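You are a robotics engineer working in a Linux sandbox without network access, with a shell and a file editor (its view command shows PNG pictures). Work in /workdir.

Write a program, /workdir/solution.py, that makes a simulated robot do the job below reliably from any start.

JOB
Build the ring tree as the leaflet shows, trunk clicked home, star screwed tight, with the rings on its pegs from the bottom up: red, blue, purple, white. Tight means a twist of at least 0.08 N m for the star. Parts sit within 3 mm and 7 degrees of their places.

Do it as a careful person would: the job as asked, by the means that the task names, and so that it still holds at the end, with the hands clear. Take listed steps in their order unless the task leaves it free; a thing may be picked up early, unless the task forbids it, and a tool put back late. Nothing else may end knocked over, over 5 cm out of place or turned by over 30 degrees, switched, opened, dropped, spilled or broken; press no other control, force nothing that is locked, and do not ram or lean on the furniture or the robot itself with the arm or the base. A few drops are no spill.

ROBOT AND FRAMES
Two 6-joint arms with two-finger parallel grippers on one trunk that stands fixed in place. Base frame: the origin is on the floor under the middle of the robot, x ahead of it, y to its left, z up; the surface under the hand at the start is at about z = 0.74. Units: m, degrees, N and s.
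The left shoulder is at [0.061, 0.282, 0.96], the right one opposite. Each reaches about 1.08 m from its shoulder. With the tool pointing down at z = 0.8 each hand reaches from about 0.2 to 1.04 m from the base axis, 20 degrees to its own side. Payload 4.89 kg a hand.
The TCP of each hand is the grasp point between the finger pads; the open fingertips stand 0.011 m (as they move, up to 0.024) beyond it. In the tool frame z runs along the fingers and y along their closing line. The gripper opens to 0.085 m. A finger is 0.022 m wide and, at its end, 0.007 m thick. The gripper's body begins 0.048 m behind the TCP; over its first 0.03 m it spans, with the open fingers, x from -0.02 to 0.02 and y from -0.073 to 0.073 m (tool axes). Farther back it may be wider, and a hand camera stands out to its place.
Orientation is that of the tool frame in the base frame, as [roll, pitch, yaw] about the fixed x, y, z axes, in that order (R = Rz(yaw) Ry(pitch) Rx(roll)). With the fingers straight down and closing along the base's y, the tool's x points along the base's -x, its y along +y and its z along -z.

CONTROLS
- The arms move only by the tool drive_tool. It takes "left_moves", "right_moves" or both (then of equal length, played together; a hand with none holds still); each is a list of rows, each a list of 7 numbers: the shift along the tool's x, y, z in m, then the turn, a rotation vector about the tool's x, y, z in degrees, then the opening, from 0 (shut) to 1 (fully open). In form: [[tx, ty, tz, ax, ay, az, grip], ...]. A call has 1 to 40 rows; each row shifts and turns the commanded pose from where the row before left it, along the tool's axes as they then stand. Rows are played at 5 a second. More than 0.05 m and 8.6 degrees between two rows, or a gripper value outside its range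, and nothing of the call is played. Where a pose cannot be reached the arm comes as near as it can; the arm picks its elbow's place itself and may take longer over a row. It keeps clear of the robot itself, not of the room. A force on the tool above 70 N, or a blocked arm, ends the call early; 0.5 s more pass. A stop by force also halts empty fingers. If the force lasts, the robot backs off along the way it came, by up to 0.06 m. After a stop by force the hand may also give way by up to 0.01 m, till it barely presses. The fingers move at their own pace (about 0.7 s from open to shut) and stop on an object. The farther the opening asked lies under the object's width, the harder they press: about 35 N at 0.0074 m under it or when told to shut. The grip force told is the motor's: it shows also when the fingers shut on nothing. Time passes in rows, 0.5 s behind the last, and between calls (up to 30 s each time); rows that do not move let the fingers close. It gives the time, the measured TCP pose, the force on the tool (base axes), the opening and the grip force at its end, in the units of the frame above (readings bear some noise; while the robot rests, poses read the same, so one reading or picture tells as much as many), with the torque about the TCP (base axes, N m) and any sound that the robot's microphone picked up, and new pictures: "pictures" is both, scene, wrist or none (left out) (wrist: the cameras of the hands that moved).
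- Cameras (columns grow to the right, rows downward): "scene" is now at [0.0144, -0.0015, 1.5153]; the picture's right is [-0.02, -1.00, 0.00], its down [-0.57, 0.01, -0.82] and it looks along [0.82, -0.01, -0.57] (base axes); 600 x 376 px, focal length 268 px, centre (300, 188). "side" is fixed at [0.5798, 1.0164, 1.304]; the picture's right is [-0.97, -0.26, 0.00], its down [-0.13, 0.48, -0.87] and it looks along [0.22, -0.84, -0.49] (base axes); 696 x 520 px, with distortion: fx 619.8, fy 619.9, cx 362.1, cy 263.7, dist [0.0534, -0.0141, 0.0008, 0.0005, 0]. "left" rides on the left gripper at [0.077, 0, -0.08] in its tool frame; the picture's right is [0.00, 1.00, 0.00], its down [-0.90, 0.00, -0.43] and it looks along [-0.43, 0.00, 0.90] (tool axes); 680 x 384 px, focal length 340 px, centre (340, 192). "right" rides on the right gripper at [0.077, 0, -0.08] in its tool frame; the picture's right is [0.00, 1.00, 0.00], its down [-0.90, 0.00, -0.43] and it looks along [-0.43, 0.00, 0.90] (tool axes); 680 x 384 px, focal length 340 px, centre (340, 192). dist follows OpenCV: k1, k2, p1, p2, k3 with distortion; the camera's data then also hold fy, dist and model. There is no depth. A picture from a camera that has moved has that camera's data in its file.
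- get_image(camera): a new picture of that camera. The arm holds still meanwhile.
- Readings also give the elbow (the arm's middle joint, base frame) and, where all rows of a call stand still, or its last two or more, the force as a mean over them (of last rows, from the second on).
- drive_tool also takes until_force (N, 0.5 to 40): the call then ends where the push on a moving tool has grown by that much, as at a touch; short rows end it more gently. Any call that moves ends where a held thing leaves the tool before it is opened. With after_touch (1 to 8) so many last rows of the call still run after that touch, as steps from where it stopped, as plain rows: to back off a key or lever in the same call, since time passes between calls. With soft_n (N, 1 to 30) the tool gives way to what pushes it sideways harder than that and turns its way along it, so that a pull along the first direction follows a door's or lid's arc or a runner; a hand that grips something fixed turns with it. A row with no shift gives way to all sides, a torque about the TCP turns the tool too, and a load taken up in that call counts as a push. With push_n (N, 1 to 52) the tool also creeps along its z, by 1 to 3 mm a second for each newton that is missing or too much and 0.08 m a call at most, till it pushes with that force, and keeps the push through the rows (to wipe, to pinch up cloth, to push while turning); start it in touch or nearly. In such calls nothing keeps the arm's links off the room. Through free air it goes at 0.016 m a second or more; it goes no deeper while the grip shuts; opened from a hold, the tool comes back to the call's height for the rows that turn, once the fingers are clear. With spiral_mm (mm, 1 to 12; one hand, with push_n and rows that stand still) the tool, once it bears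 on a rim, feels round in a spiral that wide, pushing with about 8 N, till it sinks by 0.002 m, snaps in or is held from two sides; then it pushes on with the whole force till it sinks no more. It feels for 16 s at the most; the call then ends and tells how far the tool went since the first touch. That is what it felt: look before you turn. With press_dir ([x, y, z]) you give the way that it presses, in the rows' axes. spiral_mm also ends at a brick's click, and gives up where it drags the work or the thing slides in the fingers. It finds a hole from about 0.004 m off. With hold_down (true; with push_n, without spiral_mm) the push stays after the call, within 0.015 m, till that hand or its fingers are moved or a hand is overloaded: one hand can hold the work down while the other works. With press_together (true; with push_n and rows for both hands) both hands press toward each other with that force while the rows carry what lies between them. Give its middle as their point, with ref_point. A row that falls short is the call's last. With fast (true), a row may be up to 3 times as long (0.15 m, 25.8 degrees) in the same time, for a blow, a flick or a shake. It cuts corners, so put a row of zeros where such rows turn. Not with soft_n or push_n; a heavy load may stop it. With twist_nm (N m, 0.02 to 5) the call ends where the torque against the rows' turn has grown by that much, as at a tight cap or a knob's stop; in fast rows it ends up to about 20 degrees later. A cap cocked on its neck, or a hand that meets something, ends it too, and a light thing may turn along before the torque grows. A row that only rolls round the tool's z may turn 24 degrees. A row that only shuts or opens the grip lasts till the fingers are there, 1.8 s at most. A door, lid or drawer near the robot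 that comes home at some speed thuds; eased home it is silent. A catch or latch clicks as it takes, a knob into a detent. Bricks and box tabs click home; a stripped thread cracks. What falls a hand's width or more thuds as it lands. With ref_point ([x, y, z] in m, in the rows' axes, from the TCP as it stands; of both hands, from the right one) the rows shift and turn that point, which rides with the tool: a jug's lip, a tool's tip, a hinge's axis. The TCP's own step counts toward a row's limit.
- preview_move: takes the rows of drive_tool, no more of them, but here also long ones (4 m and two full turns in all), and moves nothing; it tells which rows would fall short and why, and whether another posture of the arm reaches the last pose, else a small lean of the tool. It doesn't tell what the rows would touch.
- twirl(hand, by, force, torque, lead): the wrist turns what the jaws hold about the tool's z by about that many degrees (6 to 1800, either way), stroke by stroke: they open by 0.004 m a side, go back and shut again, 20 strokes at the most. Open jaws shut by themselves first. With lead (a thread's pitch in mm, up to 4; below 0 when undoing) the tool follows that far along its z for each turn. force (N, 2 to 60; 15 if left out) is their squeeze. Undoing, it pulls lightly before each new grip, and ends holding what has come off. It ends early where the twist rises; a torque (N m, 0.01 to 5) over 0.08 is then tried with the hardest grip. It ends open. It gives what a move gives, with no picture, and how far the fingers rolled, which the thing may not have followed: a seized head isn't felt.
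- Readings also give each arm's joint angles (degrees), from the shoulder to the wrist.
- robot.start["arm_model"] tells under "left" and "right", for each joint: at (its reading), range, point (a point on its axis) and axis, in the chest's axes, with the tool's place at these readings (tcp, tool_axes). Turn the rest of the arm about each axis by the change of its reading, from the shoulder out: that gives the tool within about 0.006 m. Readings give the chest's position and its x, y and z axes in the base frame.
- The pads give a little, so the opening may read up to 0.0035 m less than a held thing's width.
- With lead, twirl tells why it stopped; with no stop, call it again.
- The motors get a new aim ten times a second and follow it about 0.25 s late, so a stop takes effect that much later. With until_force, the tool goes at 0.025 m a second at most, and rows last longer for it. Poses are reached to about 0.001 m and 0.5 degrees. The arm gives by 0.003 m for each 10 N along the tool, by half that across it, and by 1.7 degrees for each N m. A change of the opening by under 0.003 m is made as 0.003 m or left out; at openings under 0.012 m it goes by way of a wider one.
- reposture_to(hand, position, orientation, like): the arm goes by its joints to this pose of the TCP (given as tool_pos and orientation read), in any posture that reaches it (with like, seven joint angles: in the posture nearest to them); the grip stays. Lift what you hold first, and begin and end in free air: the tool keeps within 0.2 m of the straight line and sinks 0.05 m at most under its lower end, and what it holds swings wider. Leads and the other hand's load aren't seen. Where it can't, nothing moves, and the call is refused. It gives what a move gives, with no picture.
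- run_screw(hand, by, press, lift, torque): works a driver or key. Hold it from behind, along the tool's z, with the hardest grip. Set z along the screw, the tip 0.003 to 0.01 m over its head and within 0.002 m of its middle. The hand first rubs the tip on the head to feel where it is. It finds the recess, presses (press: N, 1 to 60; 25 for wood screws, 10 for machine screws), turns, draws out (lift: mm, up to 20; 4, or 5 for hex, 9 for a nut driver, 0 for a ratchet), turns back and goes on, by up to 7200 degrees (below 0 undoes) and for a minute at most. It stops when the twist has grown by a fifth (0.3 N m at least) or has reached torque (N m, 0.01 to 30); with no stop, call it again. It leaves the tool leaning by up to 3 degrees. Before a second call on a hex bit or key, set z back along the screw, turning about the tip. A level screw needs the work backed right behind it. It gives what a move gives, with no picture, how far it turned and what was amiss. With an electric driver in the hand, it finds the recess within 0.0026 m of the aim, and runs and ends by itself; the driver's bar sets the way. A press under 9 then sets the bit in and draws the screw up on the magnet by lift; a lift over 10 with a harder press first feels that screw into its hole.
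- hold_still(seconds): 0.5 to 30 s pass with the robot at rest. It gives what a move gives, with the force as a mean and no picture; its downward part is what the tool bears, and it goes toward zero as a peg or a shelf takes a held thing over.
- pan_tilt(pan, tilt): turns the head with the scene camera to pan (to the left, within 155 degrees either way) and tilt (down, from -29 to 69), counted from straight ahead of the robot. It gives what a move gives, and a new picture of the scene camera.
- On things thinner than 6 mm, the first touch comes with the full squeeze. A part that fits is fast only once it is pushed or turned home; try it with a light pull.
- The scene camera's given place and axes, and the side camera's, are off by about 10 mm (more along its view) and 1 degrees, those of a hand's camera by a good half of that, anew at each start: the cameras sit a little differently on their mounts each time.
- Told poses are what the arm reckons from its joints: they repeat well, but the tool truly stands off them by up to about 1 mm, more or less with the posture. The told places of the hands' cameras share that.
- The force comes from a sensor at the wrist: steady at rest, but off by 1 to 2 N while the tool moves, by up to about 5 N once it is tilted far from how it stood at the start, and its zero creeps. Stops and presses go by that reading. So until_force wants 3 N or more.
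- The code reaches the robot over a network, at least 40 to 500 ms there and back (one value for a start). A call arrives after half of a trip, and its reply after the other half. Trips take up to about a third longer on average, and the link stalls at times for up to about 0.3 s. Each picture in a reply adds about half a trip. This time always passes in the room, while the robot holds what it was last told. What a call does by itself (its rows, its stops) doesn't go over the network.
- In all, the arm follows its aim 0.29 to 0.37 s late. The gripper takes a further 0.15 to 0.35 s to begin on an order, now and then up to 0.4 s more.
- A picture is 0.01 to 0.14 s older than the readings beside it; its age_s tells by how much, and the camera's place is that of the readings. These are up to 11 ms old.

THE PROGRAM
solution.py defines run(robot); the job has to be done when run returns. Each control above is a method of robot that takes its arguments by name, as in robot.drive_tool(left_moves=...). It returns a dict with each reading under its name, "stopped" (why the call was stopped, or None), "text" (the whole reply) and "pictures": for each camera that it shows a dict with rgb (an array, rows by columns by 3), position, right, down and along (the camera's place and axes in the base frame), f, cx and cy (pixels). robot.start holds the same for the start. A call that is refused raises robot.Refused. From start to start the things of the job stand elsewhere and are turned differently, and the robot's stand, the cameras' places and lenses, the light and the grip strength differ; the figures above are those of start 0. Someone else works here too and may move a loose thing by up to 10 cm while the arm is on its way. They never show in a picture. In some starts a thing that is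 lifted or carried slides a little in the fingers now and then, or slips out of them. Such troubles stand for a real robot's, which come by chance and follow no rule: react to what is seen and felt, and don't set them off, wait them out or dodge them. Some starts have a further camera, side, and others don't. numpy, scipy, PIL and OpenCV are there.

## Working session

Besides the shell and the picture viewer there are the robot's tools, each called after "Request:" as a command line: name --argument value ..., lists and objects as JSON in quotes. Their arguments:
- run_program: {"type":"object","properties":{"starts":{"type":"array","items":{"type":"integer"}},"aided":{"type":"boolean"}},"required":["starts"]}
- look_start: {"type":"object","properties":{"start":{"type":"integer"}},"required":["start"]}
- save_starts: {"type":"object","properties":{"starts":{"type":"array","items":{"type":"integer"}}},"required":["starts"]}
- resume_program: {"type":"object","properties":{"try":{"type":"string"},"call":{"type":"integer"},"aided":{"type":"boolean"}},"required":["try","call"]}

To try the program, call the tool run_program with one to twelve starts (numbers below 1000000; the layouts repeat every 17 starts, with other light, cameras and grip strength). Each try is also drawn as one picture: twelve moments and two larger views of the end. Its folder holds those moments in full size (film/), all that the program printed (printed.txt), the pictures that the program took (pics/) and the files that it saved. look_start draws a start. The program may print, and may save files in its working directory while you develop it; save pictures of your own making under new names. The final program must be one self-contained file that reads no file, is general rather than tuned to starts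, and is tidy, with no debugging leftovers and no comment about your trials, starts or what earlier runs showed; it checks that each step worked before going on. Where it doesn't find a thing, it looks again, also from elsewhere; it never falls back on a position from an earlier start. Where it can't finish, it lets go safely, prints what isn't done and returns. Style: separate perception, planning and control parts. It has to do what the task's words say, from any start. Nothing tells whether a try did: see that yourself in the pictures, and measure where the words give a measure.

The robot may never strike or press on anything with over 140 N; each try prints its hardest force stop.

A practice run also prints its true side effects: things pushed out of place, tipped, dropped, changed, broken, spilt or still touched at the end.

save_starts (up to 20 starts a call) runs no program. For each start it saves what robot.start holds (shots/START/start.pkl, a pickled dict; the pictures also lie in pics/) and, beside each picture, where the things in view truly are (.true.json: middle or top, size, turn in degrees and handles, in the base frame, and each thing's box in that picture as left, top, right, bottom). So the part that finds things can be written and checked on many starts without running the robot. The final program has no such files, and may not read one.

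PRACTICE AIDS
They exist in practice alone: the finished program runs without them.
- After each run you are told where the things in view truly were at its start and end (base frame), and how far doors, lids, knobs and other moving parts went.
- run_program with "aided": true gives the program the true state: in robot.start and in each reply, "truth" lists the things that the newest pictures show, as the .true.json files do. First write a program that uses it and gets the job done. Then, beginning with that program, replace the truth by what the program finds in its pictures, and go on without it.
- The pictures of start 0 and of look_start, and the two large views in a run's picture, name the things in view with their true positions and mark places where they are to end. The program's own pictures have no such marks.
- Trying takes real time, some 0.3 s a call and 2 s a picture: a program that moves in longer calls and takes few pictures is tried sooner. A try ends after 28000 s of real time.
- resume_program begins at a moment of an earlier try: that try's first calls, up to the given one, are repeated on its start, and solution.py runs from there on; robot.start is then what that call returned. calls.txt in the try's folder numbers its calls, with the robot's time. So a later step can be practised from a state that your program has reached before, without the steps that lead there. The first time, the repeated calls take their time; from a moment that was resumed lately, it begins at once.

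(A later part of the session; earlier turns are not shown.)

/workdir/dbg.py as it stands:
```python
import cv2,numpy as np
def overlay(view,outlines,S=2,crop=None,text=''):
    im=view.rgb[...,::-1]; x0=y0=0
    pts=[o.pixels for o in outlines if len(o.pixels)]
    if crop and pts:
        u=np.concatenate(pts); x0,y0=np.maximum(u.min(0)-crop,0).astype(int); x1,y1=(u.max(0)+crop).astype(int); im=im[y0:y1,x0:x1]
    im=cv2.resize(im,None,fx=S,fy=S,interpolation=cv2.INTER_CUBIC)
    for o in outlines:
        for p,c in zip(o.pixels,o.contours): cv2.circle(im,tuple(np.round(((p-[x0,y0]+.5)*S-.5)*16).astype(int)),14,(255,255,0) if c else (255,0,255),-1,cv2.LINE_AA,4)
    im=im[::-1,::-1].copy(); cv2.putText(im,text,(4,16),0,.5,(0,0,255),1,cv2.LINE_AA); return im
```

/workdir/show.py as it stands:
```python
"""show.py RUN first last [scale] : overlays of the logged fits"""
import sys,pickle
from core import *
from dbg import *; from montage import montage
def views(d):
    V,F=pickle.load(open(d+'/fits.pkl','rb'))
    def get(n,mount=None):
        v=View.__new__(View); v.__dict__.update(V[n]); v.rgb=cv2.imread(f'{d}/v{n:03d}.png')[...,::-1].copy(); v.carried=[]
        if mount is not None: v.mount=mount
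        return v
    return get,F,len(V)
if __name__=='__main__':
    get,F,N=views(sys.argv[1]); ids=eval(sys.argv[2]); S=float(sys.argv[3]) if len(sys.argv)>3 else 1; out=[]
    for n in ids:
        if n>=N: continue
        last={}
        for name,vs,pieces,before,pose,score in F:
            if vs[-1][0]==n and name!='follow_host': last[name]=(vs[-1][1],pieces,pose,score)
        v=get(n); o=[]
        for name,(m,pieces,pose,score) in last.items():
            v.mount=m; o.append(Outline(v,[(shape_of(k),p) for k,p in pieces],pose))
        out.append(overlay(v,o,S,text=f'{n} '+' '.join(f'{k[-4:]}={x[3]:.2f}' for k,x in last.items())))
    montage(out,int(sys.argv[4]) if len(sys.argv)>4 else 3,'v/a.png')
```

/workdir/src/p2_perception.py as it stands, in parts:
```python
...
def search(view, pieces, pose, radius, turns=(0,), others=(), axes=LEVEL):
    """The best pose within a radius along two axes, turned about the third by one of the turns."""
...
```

Request:
run_program --starts '[52,53,54,56,57,59,61,62,64,67]'

```text
start 52: the program ran to its end; ended at 1260 s after 499 calls; force stops 0; side effects: none; picture: runs/028_start52/film.png
truly, at the start (base frame, m): tree base middle [0.764, 0.247, 0.765], turned 28.0 degrees; wooden bead middle [0.631, -0.054, 0.753], turned 154.0 degrees; longest bough middle [0.919, 0.395, 0.757], turned 77.0 degrees; red ring middle [0.881, 0.032, 0.745], turned -42.0 degrees; red ring middle [0.737, -0.129, 0.745], turned 146.0 degrees; wooden bead middle [0.905, 0.23, 0.753], turned -74.0 degrees; long bough middle [0.719, 0.548, 0.757], turned -9.0 degrees; blue ring middle [0.63, -0.171, 0.745], turned 123.0 degrees; blue ring middle [0.716, 0.044, 0.745], turned 167.0 degrees; wooden bead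 middle [0.942, 0.004, 0.753], turned 174.0 degrees; medium bough middle [0.553, 0.351, 0.757], turned -101.0 degrees; purple ring middle [0.747, -0.005, 0.745], turned 109.0 degrees; purple ring middle [0.749, -0.061, 0.745], turned -1.0 degrees; wooden bead middle [0.632, 0.106, 0.753], turned 52.0 degrees; short bough middle [0.726, 0.433, 0.757], turned 64.0 degrees; white ring middle [0.563, 0.228, 0.745], turned -35.0 degrees
truly, at the end (base frame, m): tree base middle [0.764, 0.247, 0.765], turned 28.0 degrees; wooden bead middle [0.764, 0.246, 0.917], turned 180.0 degrees; longest bough middle [0.764, 0.247, 0.833], turned 118.0 degrees; red ring middle [0.719, 0.333, 0.833], turned -91.0 degrees; red ring middle [0.812, 0.16, 0.833], turned 178.0 degrees; wooden bead middle [0.764, 0.246, 0.803], turned -105.0 degrees; long bough middle [0.764, 0.246, 0.871], turned 28.0 degrees; blue ring middle [0.834, 0.284, 0.871], turned 151.0 degrees; blue ring middle [0.697, 0.21, 0.871], turned 179.0 degrees; wooden bead middle [0.763, 0.246, 0.879], turned -177.0 degrees; medium bough middle [0.765, 0.247, 0.909], turned 118.0 degrees; purple ring middle [0.792, 0.196, 0.909], turned 93.0 degrees; purple ring middle [0.738, 0.297, 0.909], turned -2.0 degrees; wooden bead middle [0.764, 0.247, 0.841], turned 69.0 degrees; short bough middle [0.765, 0.247, 0.947], turned 28.0 degrees; white ring middle [0.798, 0.265, 0.947], turned -22.0 degrees
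The ring tree is built, its trunk clicked home and its star tight.

start 53: the program ran to its end; ended at 1710 s after 613 calls; force stops 0; side effects: none; picture: runs/028_start53/film.png
truly, at the start (base frame, m): tree base middle [0.876, 0.196, 0.765], turned -117.0 degrees; wooden bead middle [0.642, 0.171, 0.753], turned 175.0 degrees; longest bough middle [0.7, 0.49, 0.757], turned -90.0 degrees; red ring middle [0.614, 0.045, 0.745], turned -154.0 degrees; red ring middle [0.587, 0.115, 0.745], turned -27.0 degrees; wooden bead middle [0.957, -0.035, 0.753], turned 109.0 degrees; long bough middle [0.898, 0.408, 0.757], turned -99.0 degrees; blue ring middle [0.809, -0.256, 0.745], turned -111.0 degrees; blue ring middle [0.691, 0.233, 0.745], turned 69.0 degrees; wooden bead middle [0.716, 0.004, 0.753], turned -118.0 degrees; medium bough middle [0.597, 0.549, 0.757], turned -45.0 degrees; purple ring middle [0.635, -0.126, 0.745], turned -36.0 degrees; purple ring middle [0.535, -0.196, 0.745], turned 4.0 degrees; wooden bead middle [0.697, 0.085, 0.753], turned -153.0 degrees; short bough middle [0.797, 0.399, 0.757], turned 76.0 degrees; white ring middle [0.918, 0.068, 0.745], turned 14.0 degrees
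truly, at the end (base frame, m): tree base middle [0.823, 0.211, 0.765], turned -118.0 degrees; wooden bead middle [0.823, 0.212, 0.841], turned 173.0 degrees; longest bough middle [0.824, 0.211, 0.833], turned -118.0 degrees; red ring middle [0.779, 0.125, 0.833], turned -135.0 degrees; red ring middle [0.869, 0.297, 0.833], turned -11.0 degrees; wooden bead middle [0.823, 0.212, 0.917], turned 132.0 degrees; long bough middle [0.823, 0.211, 0.871], turned -27.0 degrees; blue ring middle [0.891, 0.177, 0.871], turned -29.0 degrees; blue ring middle [0.754, 0.247, 0.871], turned 72.0 degrees; wooden bead middle [0.823, 0.212, 0.879], turned -114.0 degrees; medium bough middle [0.823, 0.212, 0.909], turned 62.0 degrees; purple ring middle [0.796, 0.162, 0.909], turned 33.0 degrees; purple ring middle [0.851, 0.263, 0.909], turned 76.0 degrees; wooden bead middle [0.823, 0.211, 0.803], turned -148.0 degrees; short bough middle [0.823, 0.211, 0.947], turned -28.0 degrees; white ring middle [0.79, 0.229, 0.947], turned -56.0 degrees
The ring tree is built, its trunk clicked home and its star tight.

start 54: the program ran to its end; ended at 1501 s after 542 calls; force stops 0; side effects: none; picture: runs/028_start54/film.png
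truly, at the start (base frame, m): tree base middle [0.848, 0.237, 0.765], turned 137.0 degrees; wooden bead middle [0.715, 0.023, 0.753], turned -99.0 degrees; longest bough middle [0.63, 0.535, 0.757], turned 35.0 degrees; red ring middle [0.94, 0.02, 0.745], turned -104.0 degrees; red ring middle [0.697, 0.141, 0.745], turned -33.0 degrees; wooden bead middle [0.649, -0.155, 0.753], turned -52.0 degrees; long bough middle [0.793, 0.456, 0.757], turned -95.0 degrees; blue ring middle [0.81, -0.008, 0.745], turned -134.0 degrees; blue ring middle [0.917, 0.093, 0.745], turned 143.0 degrees; wooden bead middle [0.52, 0.127, 0.753], turned -24.0 degrees; medium bough middle [0.636, 0.312, 0.757], turned 104.0 degrees; purple ring middle [0.76, -0.07, 0.745], turned 60.0 degrees; purple ring middle [0.816, 0.102, 0.745], turned 122.0 degrees; wooden bead middle [0.793, 0.046, 0.753], turned -139.0 degrees; short bough middle [0.906, 0.552, 0.757], turned -60.0 degrees; white ring middle [0.708, 0.188, 0.745], turned 151.0 degrees
truly, at the end (base frame, m): tree base middle [0.848, 0.235, 0.765], turned 132.0 degrees; wooden bead middle [0.849, 0.235, 0.841], turned -92.0 degrees; longest bough middle [0.848, 0.235, 0.833], turned 42.0 degrees; red ring middle [0.775, 0.169, 0.833], turned -107.0 degrees; red ring middle [0.922, 0.3, 0.833], turned -80.0 degrees; wooden bead middle [0.849, 0.236, 0.955], turned -33.0 degrees; long bough middle [0.849, 0.235, 0.871], turned 132.0 degrees; blue ring middle [0.901, 0.177, 0.871], turned -137.0 degrees; blue ring middle [0.797, 0.293, 0.871], turned 131.0 degrees; wooden bead middle [0.848, 0.235, 0.879], turned -5.0 degrees; medium bough middle [0.848, 0.235, 0.909], turned -138.0 degrees; purple ring middle [0.89, 0.273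, 0.909], turned 102.0 degrees; purple ring middle [0.806, 0.196, 0.909], turned 157.0 degrees; wooden bead middle [0.849, 0.235, 0.803], turned -129.0 degrees; short bough middle [0.849, 0.235, 0.947], turned -48.0 degrees; white ring middle [0.875, 0.207, 0.947], turned 101.0 degrees
The ring tree is built, its trunk clicked home and its star tight.

start 56: the program ran to its end; ended at 1302 s after 526 calls; force stops 0; side effects: none; picture: runs/028_start56/film.png
truly, at the start (base frame, m): tree base middle [0.762, 0.246, 0.765], turned 111.0 degrees; wooden bead middle [0.801, 0.017, 0.753], turned 103.0 degrees; longest bough middle [0.693, 0.511, 0.757], turned -89.0 degrees; red ring middle [0.66, 0.118, 0.745], turned 84.0 degrees; red ring middle [0.629, 0.178, 0.745], turned 27.0 degrees; wooden bead middle [0.572, 0.187, 0.753], turned 130.0 degrees; long bough middle [0.945, 0.408, 0.757], turned -101.0 degrees; blue ring middle [0.626, -0.234, 0.745], turned -93.0 degrees; blue ring middle [0.932, 0.133, 0.745], turned 26.0 degrees; wooden bead middle [0.613, -0.014, 0.753], turned 167.0 degrees; medium bough middle [0.599, 0.341, 0.757], turned -118.0 degrees; purple ring middle [0.827, -0.069, 0.745], turned -92.0 degrees; purple ring middle [0.617, 0.035, 0.745], turned 127.0 degrees; wooden bead middle [0.729, 0.068, 0.753], turned -142.0 degrees; short bough middle [0.747, 0.461, 0.757], turned -86.0 degrees; white ring middle [0.851, -0.019, 0.745], turned 111.0 degrees
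truly, at the end (base frame, m): tree base middle [0.764, 0.246, 0.765], turned 109.0 degrees; wooden bead middle [0.765, 0.246, 0.879], turned 124.0 degrees; longest bough middle [0.764, 0.245, 0.833], turned -72.0 degrees; red ring middle [0.795, 0.153, 0.833], turned 86.0 degrees; red ring middle [0.734, 0.338, 0.833], turned 49.0 degrees; wooden bead middle [0.765, 0.246, 0.841], turned 125.0 degrees; long bough middle [0.764, 0.245, 0.871], turned -161.0 degrees; blue ring middle [0.692, 0.22, 0.871], turned -58.0 degrees; blue ring middle [0.838, 0.269, 0.871], turned 45.0 degrees; wooden bead middle [0.765, 0.246, 0.917], turned 170.0 degrees; medium bough middle [0.764, 0.246, 0.909], turned 108.0 degrees; purple ring middle [0.747, 0.3, 0.909], turned -73.0 degrees; purple ring middle [0.783, 0.191, 0.909], turned 137.0 degrees; wooden bead middle [0.765, 0.246, 0.803], turned -133.0 degrees; short bough middle [0.764, 0.246, 0.947], turned -161.0 degrees; white ring middle [0.801, 0.258, 0.947], turned 130.0 degrees
The ring tree is built, its trunk clicked home and its star tight.

start 57: the program ran to its end; ended at 2210 s after 907 calls; force stops 0; side effects: rt ring red0 on the floor; picture: runs/028_start57/film.png
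truly, at the start (base frame, m): tree base middle [0.768, 0.21, 0.765], turned 78.0 degrees; wooden bead middle [0.837, 0.012, 0.753], turned -60.0 degrees; longest bough middle [0.699, 0.464, 0.757], turned -91.0 degrees; red ring middle [0.815, 0.067, 0.745], turned 5.0 degrees; red ring middle [0.93, 0.009, 0.745], turned -170.0 degrees; wooden bead middle [0.738, 0.075, 0.753], turned 31.0 degrees; long bough middle [0.868, 0.466, 0.757], turned -82.0 degrees; blue ring middle [0.716, -0.231, 0.745], turned -47.0 degrees; blue ring middle [0.838, -0.038, 0.745], turned -89.0 degrees; wooden bead middle [0.554, 0.132, 0.753], turned 81.0 degrees; medium bough middle [0.591, 0.445, 0.757], turned -139.0 degrees; purple ring middle [0.923, -0.056, 0.745], turned 128.0 degrees; purple ring middle [0.775, 0.011, 0.745], turned 2.0 degrees; wooden bead middle [0.693, -0.074, 0.753], turned -28.0 degrees; short bough middle [0.974, 0.421, 0.757], turned 124.0 degrees; white ring middle [0.673, 0.065, 0.745], turned 169.0 degrees
truly, at the end (base frame, m): tree base middle [0.594, 0.242, 0.765], turned -158.0 degrees; wooden bead middle [0.594, 0.242, 0.841], turned 53.0 degrees; longest bough middle [0.594, 0.242, 0.833], turned 22.0 degrees; red ring middle [0.478, 1.036, 0.011], turned -27.0 degrees; red ring middle [0.693, 0.01, 0.745], turned 62.0 degrees; wooden bead middle [0.594, 0.243, 0.803], turned 147.0 degrees; long bough middle [0.594, 0.242, 0.871], turned -68.0 degrees; blue ring middle [0.564, 0.314, 0.871], turned 140.0 degrees; blue ring middle [0.622, 0.169, 0.871], turned 49.0 degrees; wooden bead middle [0.595, 0.242, 0.879], turned -156.0 degrees; medium bough middle [0.594, 0.242, 0.909], turned -158.0 degrees; purple ring middle [0.54, 0.221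, 0.909], turned -39.0 degrees; purple ring middle [0.524, 0.57, 0.751], turned -79.0 degrees; wooden bead middle [0.595, 0.242, 0.917], turned 89.0 degrees; short bough middle [0.595, 0.242, 0.947], turned -68.0 degrees; white ring middle [0.581, 0.277, 0.947], turned -57.0 degrees
Stopped because the tree isn't where it was. Not done: red ring on the longest bough

start 59: the program ran to its end; ended at 1697 s after 590 calls; force stops 0; side effects: none; picture: runs/028_start59/film.png
truly, at the start (base frame, m): tree base middle [0.868, 0.207, 0.765], turned -174.0 degrees; wooden bead middle [0.607, 0.32, 0.753], turned 107.0 degrees; longest bough middle [0.72, 0.486, 0.757], turned 94.0 degrees; red ring middle [0.593, 0.238, 0.745], turned 59.0 degrees; red ring middle [0.909, -0.081, 0.745], turned 125.0 degrees; wooden bead middle [0.778, 0.027, 0.753], turned 26.0 degrees; long bough middle [0.897, 0.46, 0.757], turned 100.0 degrees; blue ring middle [0.674, 0.015, 0.745], turned 70.0 degrees; blue ring middle [0.587, -0.016, 0.745], turned -112.0 degrees; wooden bead middle [0.678, -0.037, 0.753], turned -134.0 degrees; medium bough middle [0.636, 0.543, 0.757], turned -87.0 degrees; purple ring middle [0.865, 0.048, 0.745], turned 177.0 degrees; purple ring middle [0.722, 0.078, 0.745], turned 63.0 degrees; wooden bead middle [0.774, -0.085, 0.753], turned 107.0 degrees; short bough middle [0.82, 0.402, 0.757], turned 80.0 degrees; white ring middle [0.721, 0.128, 0.745], turned -150.0 degrees
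truly, at the end (base frame, m): tree base middle [0.821, 0.205, 0.765], turned -176.0 degrees; wooden bead middle [0.821, 0.206, 0.879], turned 79.0 degrees; longest bough middle [0.821, 0.205, 0.833], turned -86.0 degrees; red ring middle [0.816, 0.302, 0.833], turned 46.0 degrees; red ring middle [0.826, 0.107, 0.833], turned 129.0 degrees; wooden bead middle [0.821, 0.204, 0.803], turned 34.0 degrees; long bough middle [0.822, 0.206, 0.871], turned 4.0 degrees; blue ring middle [0.745, 0.201, 0.871], turned 104.0 degrees; blue ring middle [0.901, 0.211, 0.871], turned -109.0 degrees; wooden bead middle [0.821, 0.205, 0.917], turned -136.0 degrees; medium bough middle [0.821, 0.205, 0.909], turned 93.0 degrees; purple ring middle [0.818, 0.262, 0.909], turned 92.0 degrees; purple ring middle [0.825, 0.147, 0.909], turned 50.0 degrees; wooden bead middle [0.822, 0.206, 0.955], turned 116.0 degrees; short bough middle [0.821, 0.205, 0.947], turned -176.0 degrees; white ring middle [0.86, 0.207, 0.947], turned 167.0 degrees
The ring tree is built, its trunk clicked home and its star tight.

start 61: the program ran to its end; ended at 1699 s after 635 calls; force stops 0; side effects: none; picture: runs/028_start61/film.png
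truly, at the start (base frame, m): tree base middle [0.742, 0.158, 0.765], turned -83.0 degrees; wooden bead middle [0.94, 0.108, 0.753], turned 19.0 degrees; longest bough middle [0.714, 0.447, 0.757], turned -68.0 degrees; red ring middle [0.652, -0.02, 0.745], turned -34.0 degrees; red ring middle [0.856, 0.037, 0.745], turned -50.0 degrees; wooden bead middle [0.574, -0.044, 0.753], turned 7.0 degrees; long bough middle [0.833, 0.358, 0.757], turned 92.0 degrees; blue ring middle [0.987, -0.092, 0.745], turned -81.0 degrees; blue ring middle [0.615, 0.159, 0.745], turned 177.0 degrees; wooden bead middle [0.926, -0.184, 0.753], turned -147.0 degrees; medium bough middle [0.602, 0.398, 0.757], turned 76.0 degrees; purple ring middle [0.669, 0.031, 0.745], turned 46.0 degrees; purple ring middle [0.824, -0.113, 0.745], turned -53.0 degrees; wooden bead middle [0.761, -0.129, 0.753], turned 166.0 degrees; short bough middle [0.967, 0.503, 0.757], turned 171.0 degrees; white ring middle [0.92, 0.042, 0.745], turned -126.0 degrees
truly, at the end (base frame, m): tree base middle [0.743, 0.159, 0.765], turned -85.0 degrees; wooden bead middle [0.744, 0.158, 0.841], turned 17.0 degrees; longest bough middle [0.744, 0.159, 0.833], turned -84.0 degrees; red ring middle [0.754, 0.063, 0.833], turned -44.0 degrees; red ring middle [0.735, 0.257, 0.833], turned -44.0 degrees; wooden bead middle [0.743, 0.159, 0.879], turned 27.0 degrees; long bough middle [0.743, 0.159, 0.871], turned -173.0 degrees; blue ring middle [0.82, 0.169, 0.871], turned -15.0 degrees; blue ring middle [0.667, 0.15, 0.871], turned 171.0 degrees; wooden bead middle [0.744, 0.158, 0.955], turned -117.0 degrees; medium bough middle [0.744, 0.158, 0.909], turned -84.0 degrees; purple ring middle [0.75,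 0.101, 0.909], turned 7.0 degrees; purple ring middle [0.738, 0.216, 0.909], turned -73.0 degrees; wooden bead middle [0.744, 0.158, 0.917], turned -170.0 degrees; short bough middle [0.743, 0.159, 0.947], turned -174.0 degrees; white ring middle [0.78, 0.162, 0.947], turned -129.0 degrees
The ring tree is built, its trunk clicked home and its star tight.

start 62: the program ran to its end; ended at 1393 s after 538 calls; force stops 0; side effects: none; picture: runs/028_start62/film.png
truly, at the start (base frame, m): tree base middle [0.769, 0.014, 0.765], turned 160.0 degrees; wooden bead middle [0.623, 0.17, 0.753], turned 54.0 degrees; longest bough middle [0.807, 0.328, 0.757], turned -93.0 degrees; red ring middle [0.952, 0.136, 0.745], turned 155.0 degrees; red ring middle [0.877, -0.12, 0.745], turned 42.0 degrees; wooden bead middle [0.757, -0.215, 0.753], turned 65.0 degrees; long bough middle [0.91, 0.327, 0.757], turned 100.0 degrees; blue ring middle [0.696, -0.126, 0.745], turned 42.0 degrees; blue ring middle [0.914, -0.212, 0.745], turned -96.0 degrees; wooden bead middle [0.589, 0.068, 0.753], turned -71.0 degrees; medium bough middle [0.612, 0.314, 0.757], turned -89.0 degrees; purple ring middle [0.925, 0.038, 0.745], turned 83.0 degrees; purple ring middle [0.834, -0.297, 0.745], turned -4.0 degrees; wooden bead middle [0.643, 0.014, 0.753], turned -11.0 degrees; short bough middle [0.909, 0.187, 0.757], turned 5.0 degrees; white ring middle [0.735, 0.178, 0.745], turned -121.0 degrees
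truly, at the end (base frame, m): tree base middle [0.755, 0.046, 0.765], turned 160.0 degrees; wooden bead middle [0.754, 0.046, 0.879], turned 43.0 degrees; longest bough middle [0.755, 0.046, 0.833], turned 69.0 degrees; red ring middle [0.721, -0.046, 0.833], turned -180.0 degrees; red ring middle [0.79, 0.137, 0.833], turned 51.0 degrees; wooden bead middle [0.755, 0.046, 0.917], turned 73.0 degrees; long bough middle [0.755, 0.046, 0.871], turned 160.0 degrees; blue ring middle [0.683, 0.073, 0.871], turned 51.0 degrees; blue ring middle [0.829, 0.018, 0.871], turned -79.0 degrees; wooden bead middle [0.755, 0.047, 0.841], turned -80.0 degrees; medium bough middle [0.755, 0.047, 0.909], turned -111.0 degrees; purple ring middle [0.733, -0.008, 0.909], turned 168.0 degrees; purple ring middle [0.776, 0.101, 0.909], turned 54.0 degrees; wooden bead middle [0.755, 0.046, 0.803], turned -6.0 degrees; short bough middle [0.755, 0.047, 0.947], turned -21.0 degrees; white ring middle [0.791, 0.034, 0.947], turned -124.0 degrees
The ring tree is built, its trunk clicked home and its star tight.

start 64: the program ran to its end; ended at 1283 s after 525 calls; force stops 0; side effects: none; picture: runs/028_start64/film.png
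truly, at the start (base frame, m): tree base middle [0.8, 0.28, 0.765], turned 5.0 degrees; wooden bead middle [0.954, 0.106, 0.753], turned -68.0 degrees; longest bough middle [0.758, 0.579, 0.757], turned -89.0 degrees; red ring middle [0.763, 0.401, 0.745], turned -130.0 degrees; red ring middle [0.633, 0.086, 0.745], turned 164.0 degrees; wooden bead middle [0.692, -0.062, 0.753], turned -41.0 degrees; long bough middle [0.911, 0.506, 0.757], turned -12.0 degrees; blue ring middle [0.672, -0.175, 0.745], turned 28.0 degrees; blue ring middle [0.869, 0.067, 0.745], turned 23.0 degrees; wooden bead middle [0.579, -0.065, 0.753], turned 114.0 degrees; medium bough middle [0.648, 0.53, 0.757], turned -93.0 degrees; purple ring middle [0.973, 0.196, 0.745], turned 35.0 degrees; purple ring middle [0.724, -0.129, 0.745], turned -33.0 degrees; wooden bead middle [0.915, 0.228, 0.753], turned 59.0 degrees; short bough middle [0.955, 0.339, 0.757], turned -51.0 degrees; white ring middle [0.631, 0.254, 0.745], turned -81.0 degrees
truly, at the end (base frame, m): tree base middle [0.8, 0.28, 0.765], turned 4.0 degrees; wooden bead middle [0.799, 0.28, 0.841], turned -86.0 degrees; longest bough middle [0.799, 0.28, 0.833], turned 95.0 degrees; red ring middle [0.793, 0.377, 0.833], turned -131.0 degrees; red ring middle [0.808, 0.182, 0.833], turned 170.0 degrees; wooden bead middle [0.799, 0.28, 0.917], turned -9.0 degrees; long bough middle [0.799, 0.28, 0.871], turned 4.0 degrees; blue ring middle [0.877, 0.286, 0.871], turned 32.0 degrees; blue ring middle [0.722, 0.274, 0.871], turned 5.0 degrees; wooden bead middle [0.8, 0.28, 0.955], turned 152.0 degrees; medium bough middle [0.799, 0.28, 0.909], turned 94.0 degrees; purple ring middle [0.804, 0.222, 0.909], turned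 -11.0 degrees; purple ring middle [0.795, 0.338, 0.909], turned -56.0 degrees; wooden bead middle [0.799, 0.281, 0.803], turned 29.0 degrees; short bough middle [0.8, 0.28, 0.947], turned 4.0 degrees; white ring middle [0.837, 0.283, 0.947], turned -87.0 degrees
The ring tree is built, its trunk clicked home and its star tight.

start 67: the program ran to its end; ended at 3269 s after 1347 calls; force stops 0; side effects: rt bead2 on the floor; picture: runs/028_start67/film.png
truly, at the start (base frame, m): tree base middle [0.847, 0.301, 0.765], turned -92.0 degrees; wooden bead middle [0.97, 0.324, 0.753], turned 69.0 degrees; longest bough middle [0.763, 0.554, 0.757], turned -77.0 degrees; red ring middle [0.675, 0.151, 0.745], turned -115.0 degrees; red ring middle [0.952, 0.183, 0.745], turned 62.0 degrees; wooden bead middle [0.731, 0.183, 0.753], turned -135.0 degrees; long bough middle [0.966, 0.542, 0.757], turned -112.0 degrees; blue ring middle [0.848, 0.03, 0.745], turned -102.0 degrees; blue ring middle [0.883, 0.08, 0.745], turned 106.0 degrees; wooden bead middle [0.633, -0.023, 0.753], turned -4.0 degrees; medium bough middle [0.654, 0.6, 0.757], turned -75.0 degrees; purple ring middle [0.994, 0.256, 0.745], turned 82.0 degrees; purple ring middle [0.637, 0.062, 0.745], turned -7.0 degrees; wooden bead middle [0.889, 0.192, 0.753], turned -24.0 degrees; short bough middle [0.85, 0.631, 0.757], turned -79.0 degrees; white ring middle [0.625, 0.197, 0.745], turned -23.0 degrees
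truly, at the end (base frame, m): tree base middle [0.847, 0.301, 0.765], turned -92.0 degrees; wooden bead middle [0.848, 0.301, 0.879], turned 145.0 degrees; longest bough middle [0.848, 0.301, 0.833], turned 87.0 degrees; red ring middle [0.843, 0.204, 0.833], turned -118.0 degrees; red ring middle [0.854, 0.399, 0.833], turned 58.0 degrees; wooden bead middle [0.847, 0.302, 0.841], turned -126.0 degrees; long bough middle [0.848, 0.302, 0.871], turned 178.0 degrees; blue ring middle [0.927, 0.299, 0.871], turned -63.0 degrees; blue ring middle [0.771, 0.305, 0.871], turned 118.0 degrees; wooden bead middle [0.335, 0.863, 0.015], turned 85.0 degrees; medium bough middle [0.848, 0.301, 0.909], turned 88.0 degrees; purple ring middle [0.85, 0.358, 0.909], turned 64.0 degrees; purple ring middle [0.846, 0.243, 0.909], turned -61.0 degrees; wooden bead middle [0.848, 0.3, 0.803], turned -31.0 degrees; short bough middle [0.847, 0.301, 0.947], turned 178.0 degrees; white ring middle [0.81, 0.302, 0.947], turned -1.0 degrees
Stopped because no bead was found within reach. Not done: bead on the trunk; top bough on the trunk; star on the trunk
```

```bash
cd /workdir && for r in runs/028*; do echo "== $r"; grep -E "DRAG|HUNT|TROUBLE|END|Traceback" $r/log.txt | sed 's/  */ /g; s/a move of the \(.\)[a-z]* hand was stopped: stopped in/\1/; s/; the commanded.*//; s/array//g' | cut -c1-150 | head -22; done
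```

```text
== runs/028_start52
1260.3 END cpu 116 calls 499
== runs/028_start53
1049.2 TROUBLE the white ring isn't between the fingers
1109.6 HUNT ['ring'] at [0.839 0.089 0.756] v [116, 117, 118] ('ring', ([0.842, 0.091, 0.745]), 'lean 0') None
1710.0 END cpu 140 calls 613
== runs/028_start54
 912.3 TROUBLE the white ring isn't between the fingers
 968.7 HUNT ['ring'] at [0.71 0.286 0.747] v [110, 111, 112] ('ring', ([0.702, 0.284, 0.745]), 'lean 0') None
1501.2 END cpu 123 calls 542
== runs/028_start56
1031.8 TROUBLE the star isn't as the plan had it
1301.8 END cpu 113 calls 526
== runs/028_start57
 304.7 TROUBLE the red ring isn't between the fingers
 361.5 HUNT ['ring'] at [0.785 0.115 0.751] v [42, 43, 44] ('ring', ([0.786, 0.112, 0.745]), 'lean 0') None
1483.0 HUNT ['ring'] at [0.491 0.162 0.748] v [152, 153, 154] None None
1504.2 HUNT ['ring'] at [ 0.495 -0.254 0.748] v [155, 156, 157] None None
1546.1 HUNT ['ring'] at [0.803 0.158 0.835] v [161, 162, 163] ('ring', ([0.795, 0.152, 0.843]), 'lean 58') None
1592.4 TROUBLE the red ring can't be put down the way it is held
1636.6 TROUBLE the tree isn't where it was
1674.4 TROUBLE the tree isn't where it was
1710.4 TROUBLE the tree isn't where it was
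1743.1 TROUBLE the tree isn't where it was
1780.2 TROUBLE the tree isn't where it was
1816.0 TROUBLE the tree isn't where it was
1849.0 TROUBLE the tree isn't where it was
1886.3 TROUBLE the tree isn't where it was
1922.4 TROUBLE the tree isn't where it was
1955.0 TROUBLE the tree isn't where it was
1992.4 TROUBLE the tree isn't where it was
2028.2 TROUBLE the tree isn't where it was
2060.9 TROUBLE the tree isn't where it was
2098.1 TROUBLE the tree isn't where it was
2133.8 TROUBLE the tree isn't where it was
2166.6 TROUBLE the tree isn't where it was
== runs/028_start59
 177.1 TROUBLE something is in the way to the trunk
 231.6 HUNT ['trunk'] at [ 0.561 -0.158 0.748] v [29, 30, 31] ('trunk', ([ 0.561, -0.16 , 0.747]), 'lean 90') None
1065.6 TROUBLE the fingers missed the white ring
1123.2 HUNT ['ring'] at [0.728 0.128 0.75 ] v [122, 123, 124] ('ring', ([0.723, 0.124, 0.745]), 'lean 0') None
1697.0 END cpu 150 calls 590
== runs/028_start61
 253.1 TROUBLE l row 7 (left hand): the held thing left the tool
 306.6 HUNT ['longest bough'] at [0.688 0.455 0.766] v [38, 39, 40] ('longest bough', ([0.709, 0.452, 0.756]), 'lean 0') None
1349.6 TROUBLE l row 6 (left hand): the held thing left the tool
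1399.3 HUNT ['star'] at [ 0.689 -0.093 0.763] v [149, 150, 151] ('star', ([ 0.691, -0.091, 0.771]), 'lean 0') None
1698.5 END cpu 150 calls 635
== runs/028_start62
1392.6 END cpu 136 calls 538
== runs/028_start64
1282.6 END cpu 124 calls 525
== runs/028_start67
 440.4 TROUBLE l row 4 (left hand): the held thing left the tool
 495.9 HUNT ['long bough'] at [0.948 0.53 0.76 ] v [59, 60, 61] ('long bough', ([0.963, 0.534, 0.756]), 'lean 0') None
 855.0 TROUBLE l row 6 (left hand): the held thing left the tool
 902.4 HUNT ['bead'] at [ 0.584 -0.064 0.754] v [108, 109, 110] None None
 981.7 HUNT ['bead'] at [0.95 0.318 0.748] v [122] None None
1185.5 TROUBLE no bead was found within reach
1229.1 HUNT ['bead'] at [ 0.581 -0.072 0.749] v [156, 157, 158] None None
1309.8 TROUBLE no bead was found within reach
1362.9 HUNT ['bead'] at [0.572 0.46 0.753] v [181, 182, 183] None None
1431.8 HUNT ['bead'] at [0.576 0.472 0.746] v [195, 196, 197] None None
1451.0 TROUBLE no bead was found within reach
1558.6 HUNT ['bead'] at [0.948 0.317 0.749] v [220] None None
1573.0 HUNT ['bead'] at [0.565 0.421 0.752] v [221, 222, 223] None None
1589.5 TROUBLE no bead was found within reach
1639.9 HUNT ['bead'] at [ 0.584 -0.07 0.748] v [235, 236, 237] None None
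1717.2 HUNT ['bead'] at [0.95 0.318 0.748] v [249] None None
1732.9 TROUBLE no bead was found within reach
1781.8 HUNT ['bead'] at [ 0.757 -0.371 0.748] v [261, 262, 263] None None
1802.3 HUNT ['bead'] at [ 0.584 -0.07 0.752] v [264, 265, 266] None None
1872.5 HUNT ['bead'] at [ 0.562 -0.202 0.752] v [278, 279, 280] None None
1895.6 TROUBLE no bead was found within reach
2001.8 TROUBLE no bead was found within reach
```

View /workdir/runs/028_start57/film.png

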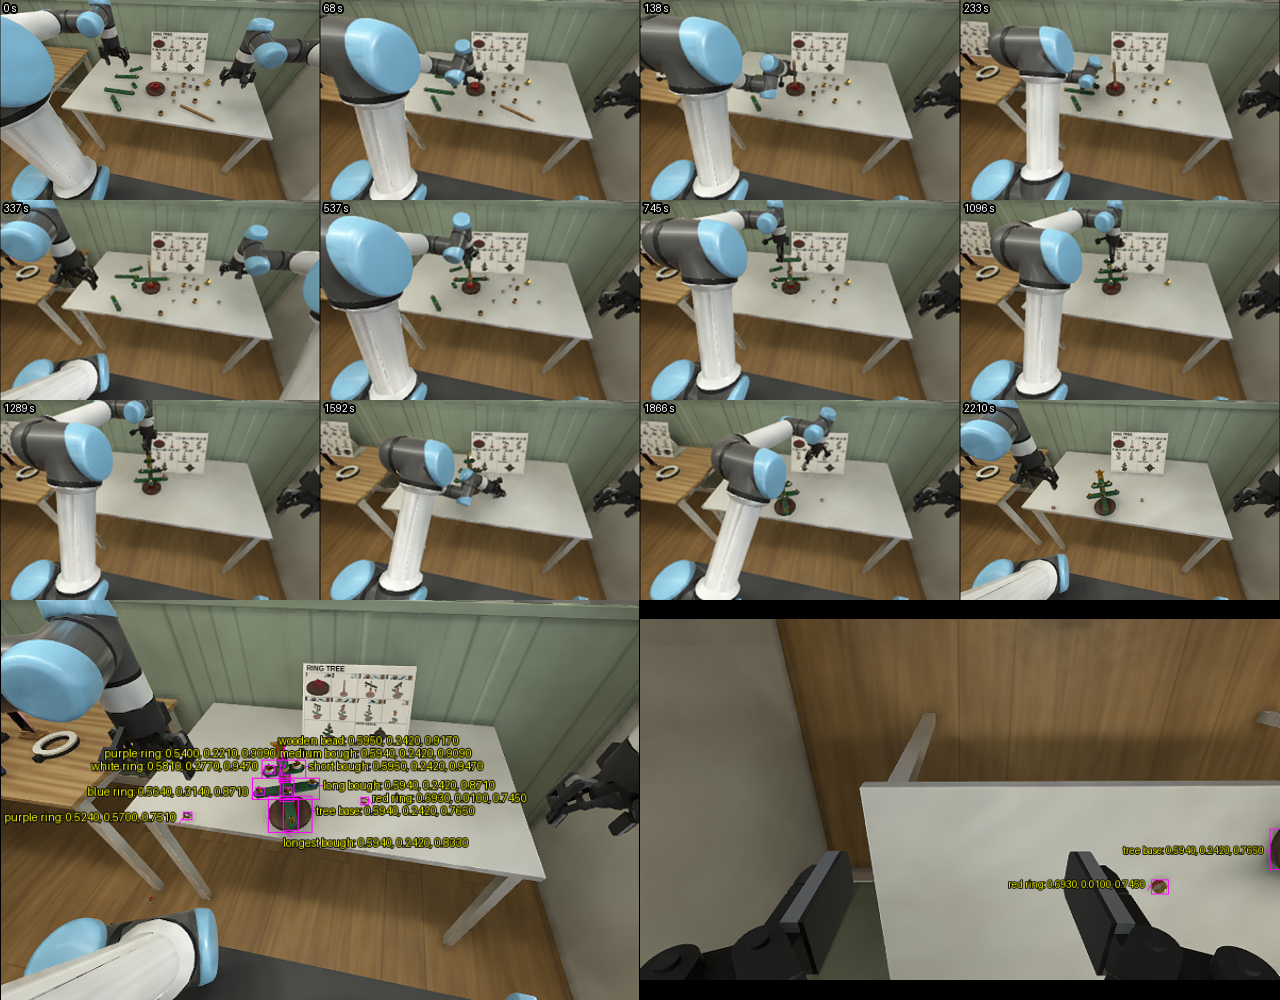

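```bash
cd /workdir && awk '$1>1385 && $1<1640' runs/028_start57/log.txt | sed 's/  */ /g; s/ d(mm)=.* re .* w/ w/' | grep -v "look [lr] v1[45][0-9]" | cut -c1-170 | tail -62; sed -n '/PICK red ring/,/PICK bead/p' runs/028_start57/log.txt | grep -E "PICK|presence|follow_b|play" | sed 's/  */ /g' | cut -c1-170 | head -40
```

```text
1410.4 follow_tree base v [138, 139, 140] sc 0.68 sn 0.54 n 161 d(mm)=[ 0.4 -0.1 -0.1] r=[ 0. 0. -0.1]
1410.4 presence ring v138 0.39 [0. 0. 0. 0.]
1410.4 presence ring v138 0.32 [0. 0. 0. 0.]
1410.4 presence ring v139 0.29 [0. 0. 0. 0.]
1410.4 presence ring v140 0.00 [0. 0. 0. 0.]
1416.8 presence ring v141 0.14 [0. 0. 0. 0.]
1428.4 presence ring v142 0.04 [0. 0. 0. 0.]
1431.4 presence ring v143 0.27 [0. 0. 0. 0.]
1431.4 presence ring v138 0.74 [0. 0.7 0. 0.4]
1431.4 presence ring v138 0.46 [0. 1.3 0. 0. ]
1431.4 presence ring v138 0.48 [0.1 0.1 0.3 0. ]
1431.4 presence ring v138 0.80 [0. 0. 3.1 0.1]
1431.4 presence ring v138 0.00 [0. 0. 0. 0.]
1431.4 presence ring v139 0.00 [0. 0. 0. 0.]
1431.4 presence ring v140 0.81 [0. 0. 0. 4.8]
1431.4 presence ring v138 0.74 [0. 0. 0. 4.2]
1431.4 presence star v138 0.84 
1431.4 SURVEY call 538 doubted []
1467.8 follow_tree base v [146, 147] sc 0.69 sn 0.55 n 184 d(mm)=[0.2 0.2 0.3] r=[ 0. 0. -0.2]
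1483.0 stray ring sc 0.13 sn 0.28 share 1.00
1483.0 HUNT ['ring'] at [0.491 0.162 0.748] v [152, 153, 154] None None
1504.2 stray ring sc 0.16 sn 0.32 share 1.00
1504.2 HUNT ['ring'] at [ 0.495 -0.254 0.748] v [155, 156, 157] None None
1522.5 look l v160 call 577 w 0.0853
1527.6 look l v161 call 579 w 0.0853
1533.6 look l v162 call 581 w 0.0853
1546.1 look r v163 call 584 w 0.0853
1546.1 stray ring sc 0.56 sn 0.44 share 1.00
1546.1 HUNT ['ring'] at [0.803 0.158 0.835] v [161, 162, 163] ('ring', array([0.795, 0.152, 0.843]), 'lean 58') None
1546.1 SURVEYED missing {}
1546.1 PICK red ring [0.795 0.152] left tilt 90 cam high at [0.021 0. 0.005] cost 3.9 to [0.694 0.002] call 584
1574.7 look l v164 call 587 w 0.0356
1574.7 locate ring v [164] sc 0.60 sn 0.48 n 95 d(mm)=[ 1.6 -0.1 0. ] r=[-0. -0. 7.6]
1579.5 play l 11 {'until_force': 6.0} stop: None off [ 0.2 -0.7 -0.5] z 0.1199 F [-0.8 -0.3 3.7] Tz -0.020 j6 -24 w 0.0356 
1579.5 look l v165 call 589 w 0.0356
1579.5 presence ring v165 0.56 [17.8 0. 0. 0. ]
1581.7 play l 2 {} stop: None off [0. 0. 0.2] z 0.1199 F [-0.7 -0.1 3.6] Tz 0.000 j6 -24 w 0.0237 
1592.4 look l v166 call 593 w 0.0231
1592.4 follow_load ring v [166] sc 0.87 sn 0.75 n 101 d(mm)=[-0.1 -0.3 0.7] r=[2.8 0.6 0.5]
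1592.4 TROUBLE the red ring can't be put down the way it is held
1592.4 look l v167 call 594 w 0.0231
1592.4 follow_load ring v [167] sc 0.87 sn 0.75 n 101 d(mm)=[-0. -0. -0.] r=[-0. 0. 0.]
1596.7 look l v168 call 596 w 0.0231
1596.7 follow_load ring v [168] sc 0.87 sn 0.74 n 100 d(mm)=[-0. -0. -0.] r=[-0. 0. 0.]
1599.3 look l v169 call 598 w 0.0231
1599.3 follow_load ring v [169] sc 0.89 sn 0.73 n 100 d(mm)=[-0. -0. 0.] r=[-0. -0. -0.]
1603.2 play l 12 {'until_force': 6.0} stop: None off [ 0.2 0. -0.2] z 0.0284 F [-1.2 -1.1 -2. ] Tz 0.170 j6 119 w 0.0231 
1604.8 play l 2 {} stop: None off [ 0.1 0. -0.2] z 0.0284 F [-1.4 -1. -2.1] Tz 0.190 j6 119 w 0.0351 
1607.0 SURVEY call 601 doubted ['red ring']
1611.9 play l 19 {} stop: None off [-1.6 -0.7 -0.9] z 0.2597 F [-0.5 -0.9 0.6] Tz 0.020 j6 13 w 0.0351 {'heard': 'thud'}
1611.9 look l v170 call 603 w 0.0351
1614.6 look l v171 call 605 w 0.0853
1617.2 look l v172 call 607 w 0.0819
1620.3 look l v173 call 609 w 0.0853
1627.8 look r v174 call 612 w 0.0853
1630.7 look r v175 call 614 w 0.0853
1633.8 look r v176 call 616 w 0.0853
1636.6 look r v177 call 618 w 0.0853
1636.6 follow_tree base v [173, 172] sc -0.02 sn 0.03 n 180 d(mm)=[-0.1 -0.1 -0.1] r=[ 0. -0. 0.1]
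1636.6 follow_tree base v [173, 172] sc -0.02 sn 0.03 n 180 d(mm)=[-0.1 -0.1 -0.1] r=[ 0. -0. 0.1]
1636.6 TROUBLE the tree isn't where it was
1636.6 SURVEY call 618 doubted ['red ring']
 293.4 PICK red ring [0.814 0.068] left tilt 15 cam low at [-0.004 0. 0.028] cost 0.3 to longest bough call 102
 304.7 play l 11 {'until_force': 6.0} stop: None off [0.7 0.1 0.2] z 0.0295 F [-0.4 0.8 1.3] Tz -0.020 j6 16 w 0.0411 
 304.7 presence ring v33 0.00 [0. 0. 0. 0.]
 361.5 PICK red ring [0.786 0.112] left tilt 15 cam low at [-0.004 0. 0.028] cost 0.5 to longest bough call 131
 379.8 play l 11 {'until_force': 6.0} stop: None off [ 0.6 -0.7 -0.4] z 0.0282 F [-0.7 0.8 1. ] Tz -0.030 j6 54 w 0.0416 
 379.8 presence ring v46 0.93 [18.7 0. 0. 0. ]
 382.0 play l 2 {} stop: None off [0. 0.1 0. ] z 0.0283 F [-0.6 0.7 1.3] Tz -0.030 j6 54 w 0.0239 
 388.8 follow_bough longest bough v [47] sc 0.85 sn 0.70 n 276 d(mm)=[ 0.3 -0.1 -0.1] r=[-0. 0. 0.]
 391.7 follow_bough longest bough v [47, 48] sc 0.88 sn 0.76 n 275 d(mm)=[ 0.2 -0.1 -0.1] r=[-0. 0. 0.]
 399.3 play l 29 {'until_force': 6.0, 'soft_n': 2} stop: None off [-0.1 0. 0.6] z 0.1160 F [-0.1 0.2 0.2] Tz 0.000 j6 -8 w 0.0239 
 401.0 play l 2 {} stop: None off [0.1 0. 0. ] z 0.1160 F [-0.5 0.4 0. ] Tz -0.010 j6 -8 w 0.0408 
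 403.2 presence ring v49 0.59 [7.4 0. 0. 0. ]
 403.2 PICK red ring [0.929 0.011] right tilt 28 cam low at [-0.005 0. 0.029] cost 0.5 to longest bough call 145
 420.1 play r 11 {'until_force': 6.0} stop: None off [0.4 0. 0. ] z 0.0290 F [-1. -0.2 -0.1] Tz 0.060 j6 3 w 0.0408 
 420.1 presence ring v51 0.78 [16.1 0. 0. 0. ]
 422.4 play r 2 {} stop: None off [0. 0. 0.1] z 0.0294 F [-0.8 -0.3 -0.1] Tz 0.070 j6 3 w 0.0231 
 427.5 follow_bough longest bough v [52] sc 0.91 sn 0.78 n 275 d(mm)=[ 0. 0.4 -0. ] r=[0. 0. 0.1]
 430.5 follow_bough longest bough v [52, 53] sc 0.90 sn 0.74 n 276 d(mm)=[ 0.1 -0.2 -0. ] r=[0. 0. 0.1]
 438.4 play r 29 {'until_force': 6.0, 'soft_n': 2} stop: None off [0.4 0. 1.7] z 0.1182 F [-0.8 0.9 -0.9] Tz -0.020 j6 2 w 0.0231 
 440.1 play r 2 {} stop: None off [-0.1 0. 0. ] z 0.1182 F [-0.8 1. -0.7] Tz -0.020 j6 2 w 0.0411 
 442.3 presence ring v54 0.70 [7.9 0. 0. 0. ]
 442.3 PICK bead [0.836 0.014] left tilt 40 cam low at [-0.008 0. 0.031] cost 0.7 to trunk call 160
1546.1 PICK red ring [0.795 0.152] left tilt 90 cam high at [0.021 0. 0.005] cost 3.9 to [0.694 0.002] call 584
1579.5 play l 11 {'until_force': 6.0} stop: None off [ 0.2 -0.7 -0.5] z 0.1199 F [-0.8 -0.3 3.7] Tz -0.020 j6 -24 w 0.0356 
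1579.5 presence ring v165 0.56 [17.8 0. 0. 0. ]
1581.7 play l 2 {} stop: None off [0. 0. 0.2] z 0.1199 F [-0.7 -0.1 3.6] Tz 0.000 j6 -24 w 0.0237 
1603.2 play l 12 {'until_force': 6.0} stop: None off [ 0.2 0. -0.2] z 0.0284 F [-1.2 -1.1 -2. ] Tz 0.170 j6 119 w 0.0231 
1604.8 play l 2 {} stop: None off [ 0.1 0. -0.2] z 0.0284 F [-1.4 -1. -2.1] Tz 0.190 j6 119 w 0.0351 
1611.9 play l 19 {} stop: None off [-1.6 -0.7 -0.9] z 0.2597 F [-0.5 -0.9 0.6] Tz 0.020 j6 13 w 0.0351 {'heard': 'thud'}
```

```bash
cd /workdir && grep -E "follow_tree|PICK" runs/028_start57/log.txt | awk '$1<1600' | sed 's/  */ /g' | python3 -c "
import sys,re,numpy as np
for l in sys.stdin:
    m=re.search(r'n (\d+) d\(mm\)=\[(.*?)\] r=\[(.*?)\]',l)
    if 'PICK' in l: print(l[:100].rstrip())
    elif np.linalg.norm(np.array(m[2].split(),float))>2 or abs(float(m[3].split()[2]))>1: print(l.rstrip())
" | tail -22; python3 show.py runs/028_start57 "[161,162,163,164,165,166]" 0.62 3; ls runs/028_start57/film
```

```text
 427.5 follow_tree base v [52] sc 0.87 sn 0.68 n 199 d(mm)=[-0.5 2.3 0.5] r=[-0. -0. 0.1]
 442.3 PICK bead [0.836 0.014] left tilt 40 cam low at [-0.008 0. 0.031] cost 0.7 to trunk call 160
 471.7 follow_tree base v [57] sc 0.71 sn 0.73 n 80 d(mm)=[-0.3 -2.1 -0.2] r=[ 0. -0. -0.1]
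 502.0 PICK long bough [0.867 0.465] left tilt 28 cam low at [-0.031 0. 0.028] cost 1.0 to trunk cal
 565.2 PICK blue ring [ 0.837 -0.036] right tilt 15 cam low at [-0.004 0. 0.028] cost 0.3 to long bo
 590.5 follow_tree base v [67] sc 0.82 sn 0.56 n 146 d(mm)=[0.3 2.2 0.4] r=[-0. 0. 0.]
 605.2 PICK blue ring [ 0.716 -0.229] left tilt 15 cam low at [-0.004 0. 0.028] cost 0.3 to long bou
 635.6 follow_tree base v [72] sc 0.80 sn 0.76 n 131 d(mm)=[-0.4 -2.4 0.1] r=[ 0. -0. -0.5]
 650.3 PICK bead [0.553 0.132] left tilt 40 cam low at [-0.008 0. 0.031] cost 0.7 to trunk call 234
 696.8 PICK medium bough [0.59 0.444] left tilt 0 cam low at [-0.04 0. 0.026] cost 0.7 to trunk call
 757.7 PICK purple ring [0.774 0.013] left tilt 0 cam low at [-0. 0. 0.026] cost 0.3 to medium bough
 791.8 PICK purple ring [ 0.922 -0.054] left tilt 28 cam low at [-0.005 0. 0.029] cost 1.2 to medium
 827.6 PICK bead [ 0.691 -0.072] left tilt 40 cam low at [-0.008 0. 0.031] cost 0.7 to trunk call 30
 870.7 PICK short bough [0.973 0.42 ] left tilt 15 cam low at [-0.004 0. 0.028] cost 0.4 to trunk ca
 925.6 PICK white ring [0.672 0.066] left tilt 0 cam low at [-0. 0. 0.026] cost 0.0 to short bough c
 961.1 PICK white ring [0.89 0.141] left tilt 15 cam low at [-0.004 0. 0.028] cost 1.2 to short boug
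1004.2 PICK bead [ 0.818 -0.086] left tilt 22 cam low at [-0.005 0. 0.032] cost 0.4 to trunk call 37
1045.2 PICK top bough [0.778 0.375] left tilt 0 cam low at [-0.012 0. 0.026] cost 0.5 to trunk call
1065.1 follow_tree base v [124] sc 0.54 sn 0.35 n 123 d(mm)=[-4.4 -5.4 0. ] r=[0. 0. 3.7]
1098.2 PICK star [ 0.891 -0.156] right tilt 61 cam high at [-0. 0.016 0.024] cost 2.7 to [ 0.709 -0.
1136.2 PICK star [ 0.709 -0.151] left tilt 0 cam low at [0. 0. 0.055] cost 0.1 to trunk call 434
1546.1 PICK red ring [0.795 0.152] left tilt 90 cam high at [0.021 0. 0.005] cost 3.9 to [0.694 0.00
00_0s.png
01_68s.png
02_138s.png
03_233s.png
04_337s.png
05_537s.png
06_745s.png
07_1096s.png
08_1289s.png
09_1592s.png
10_1866s.png
11_2210s.png
```

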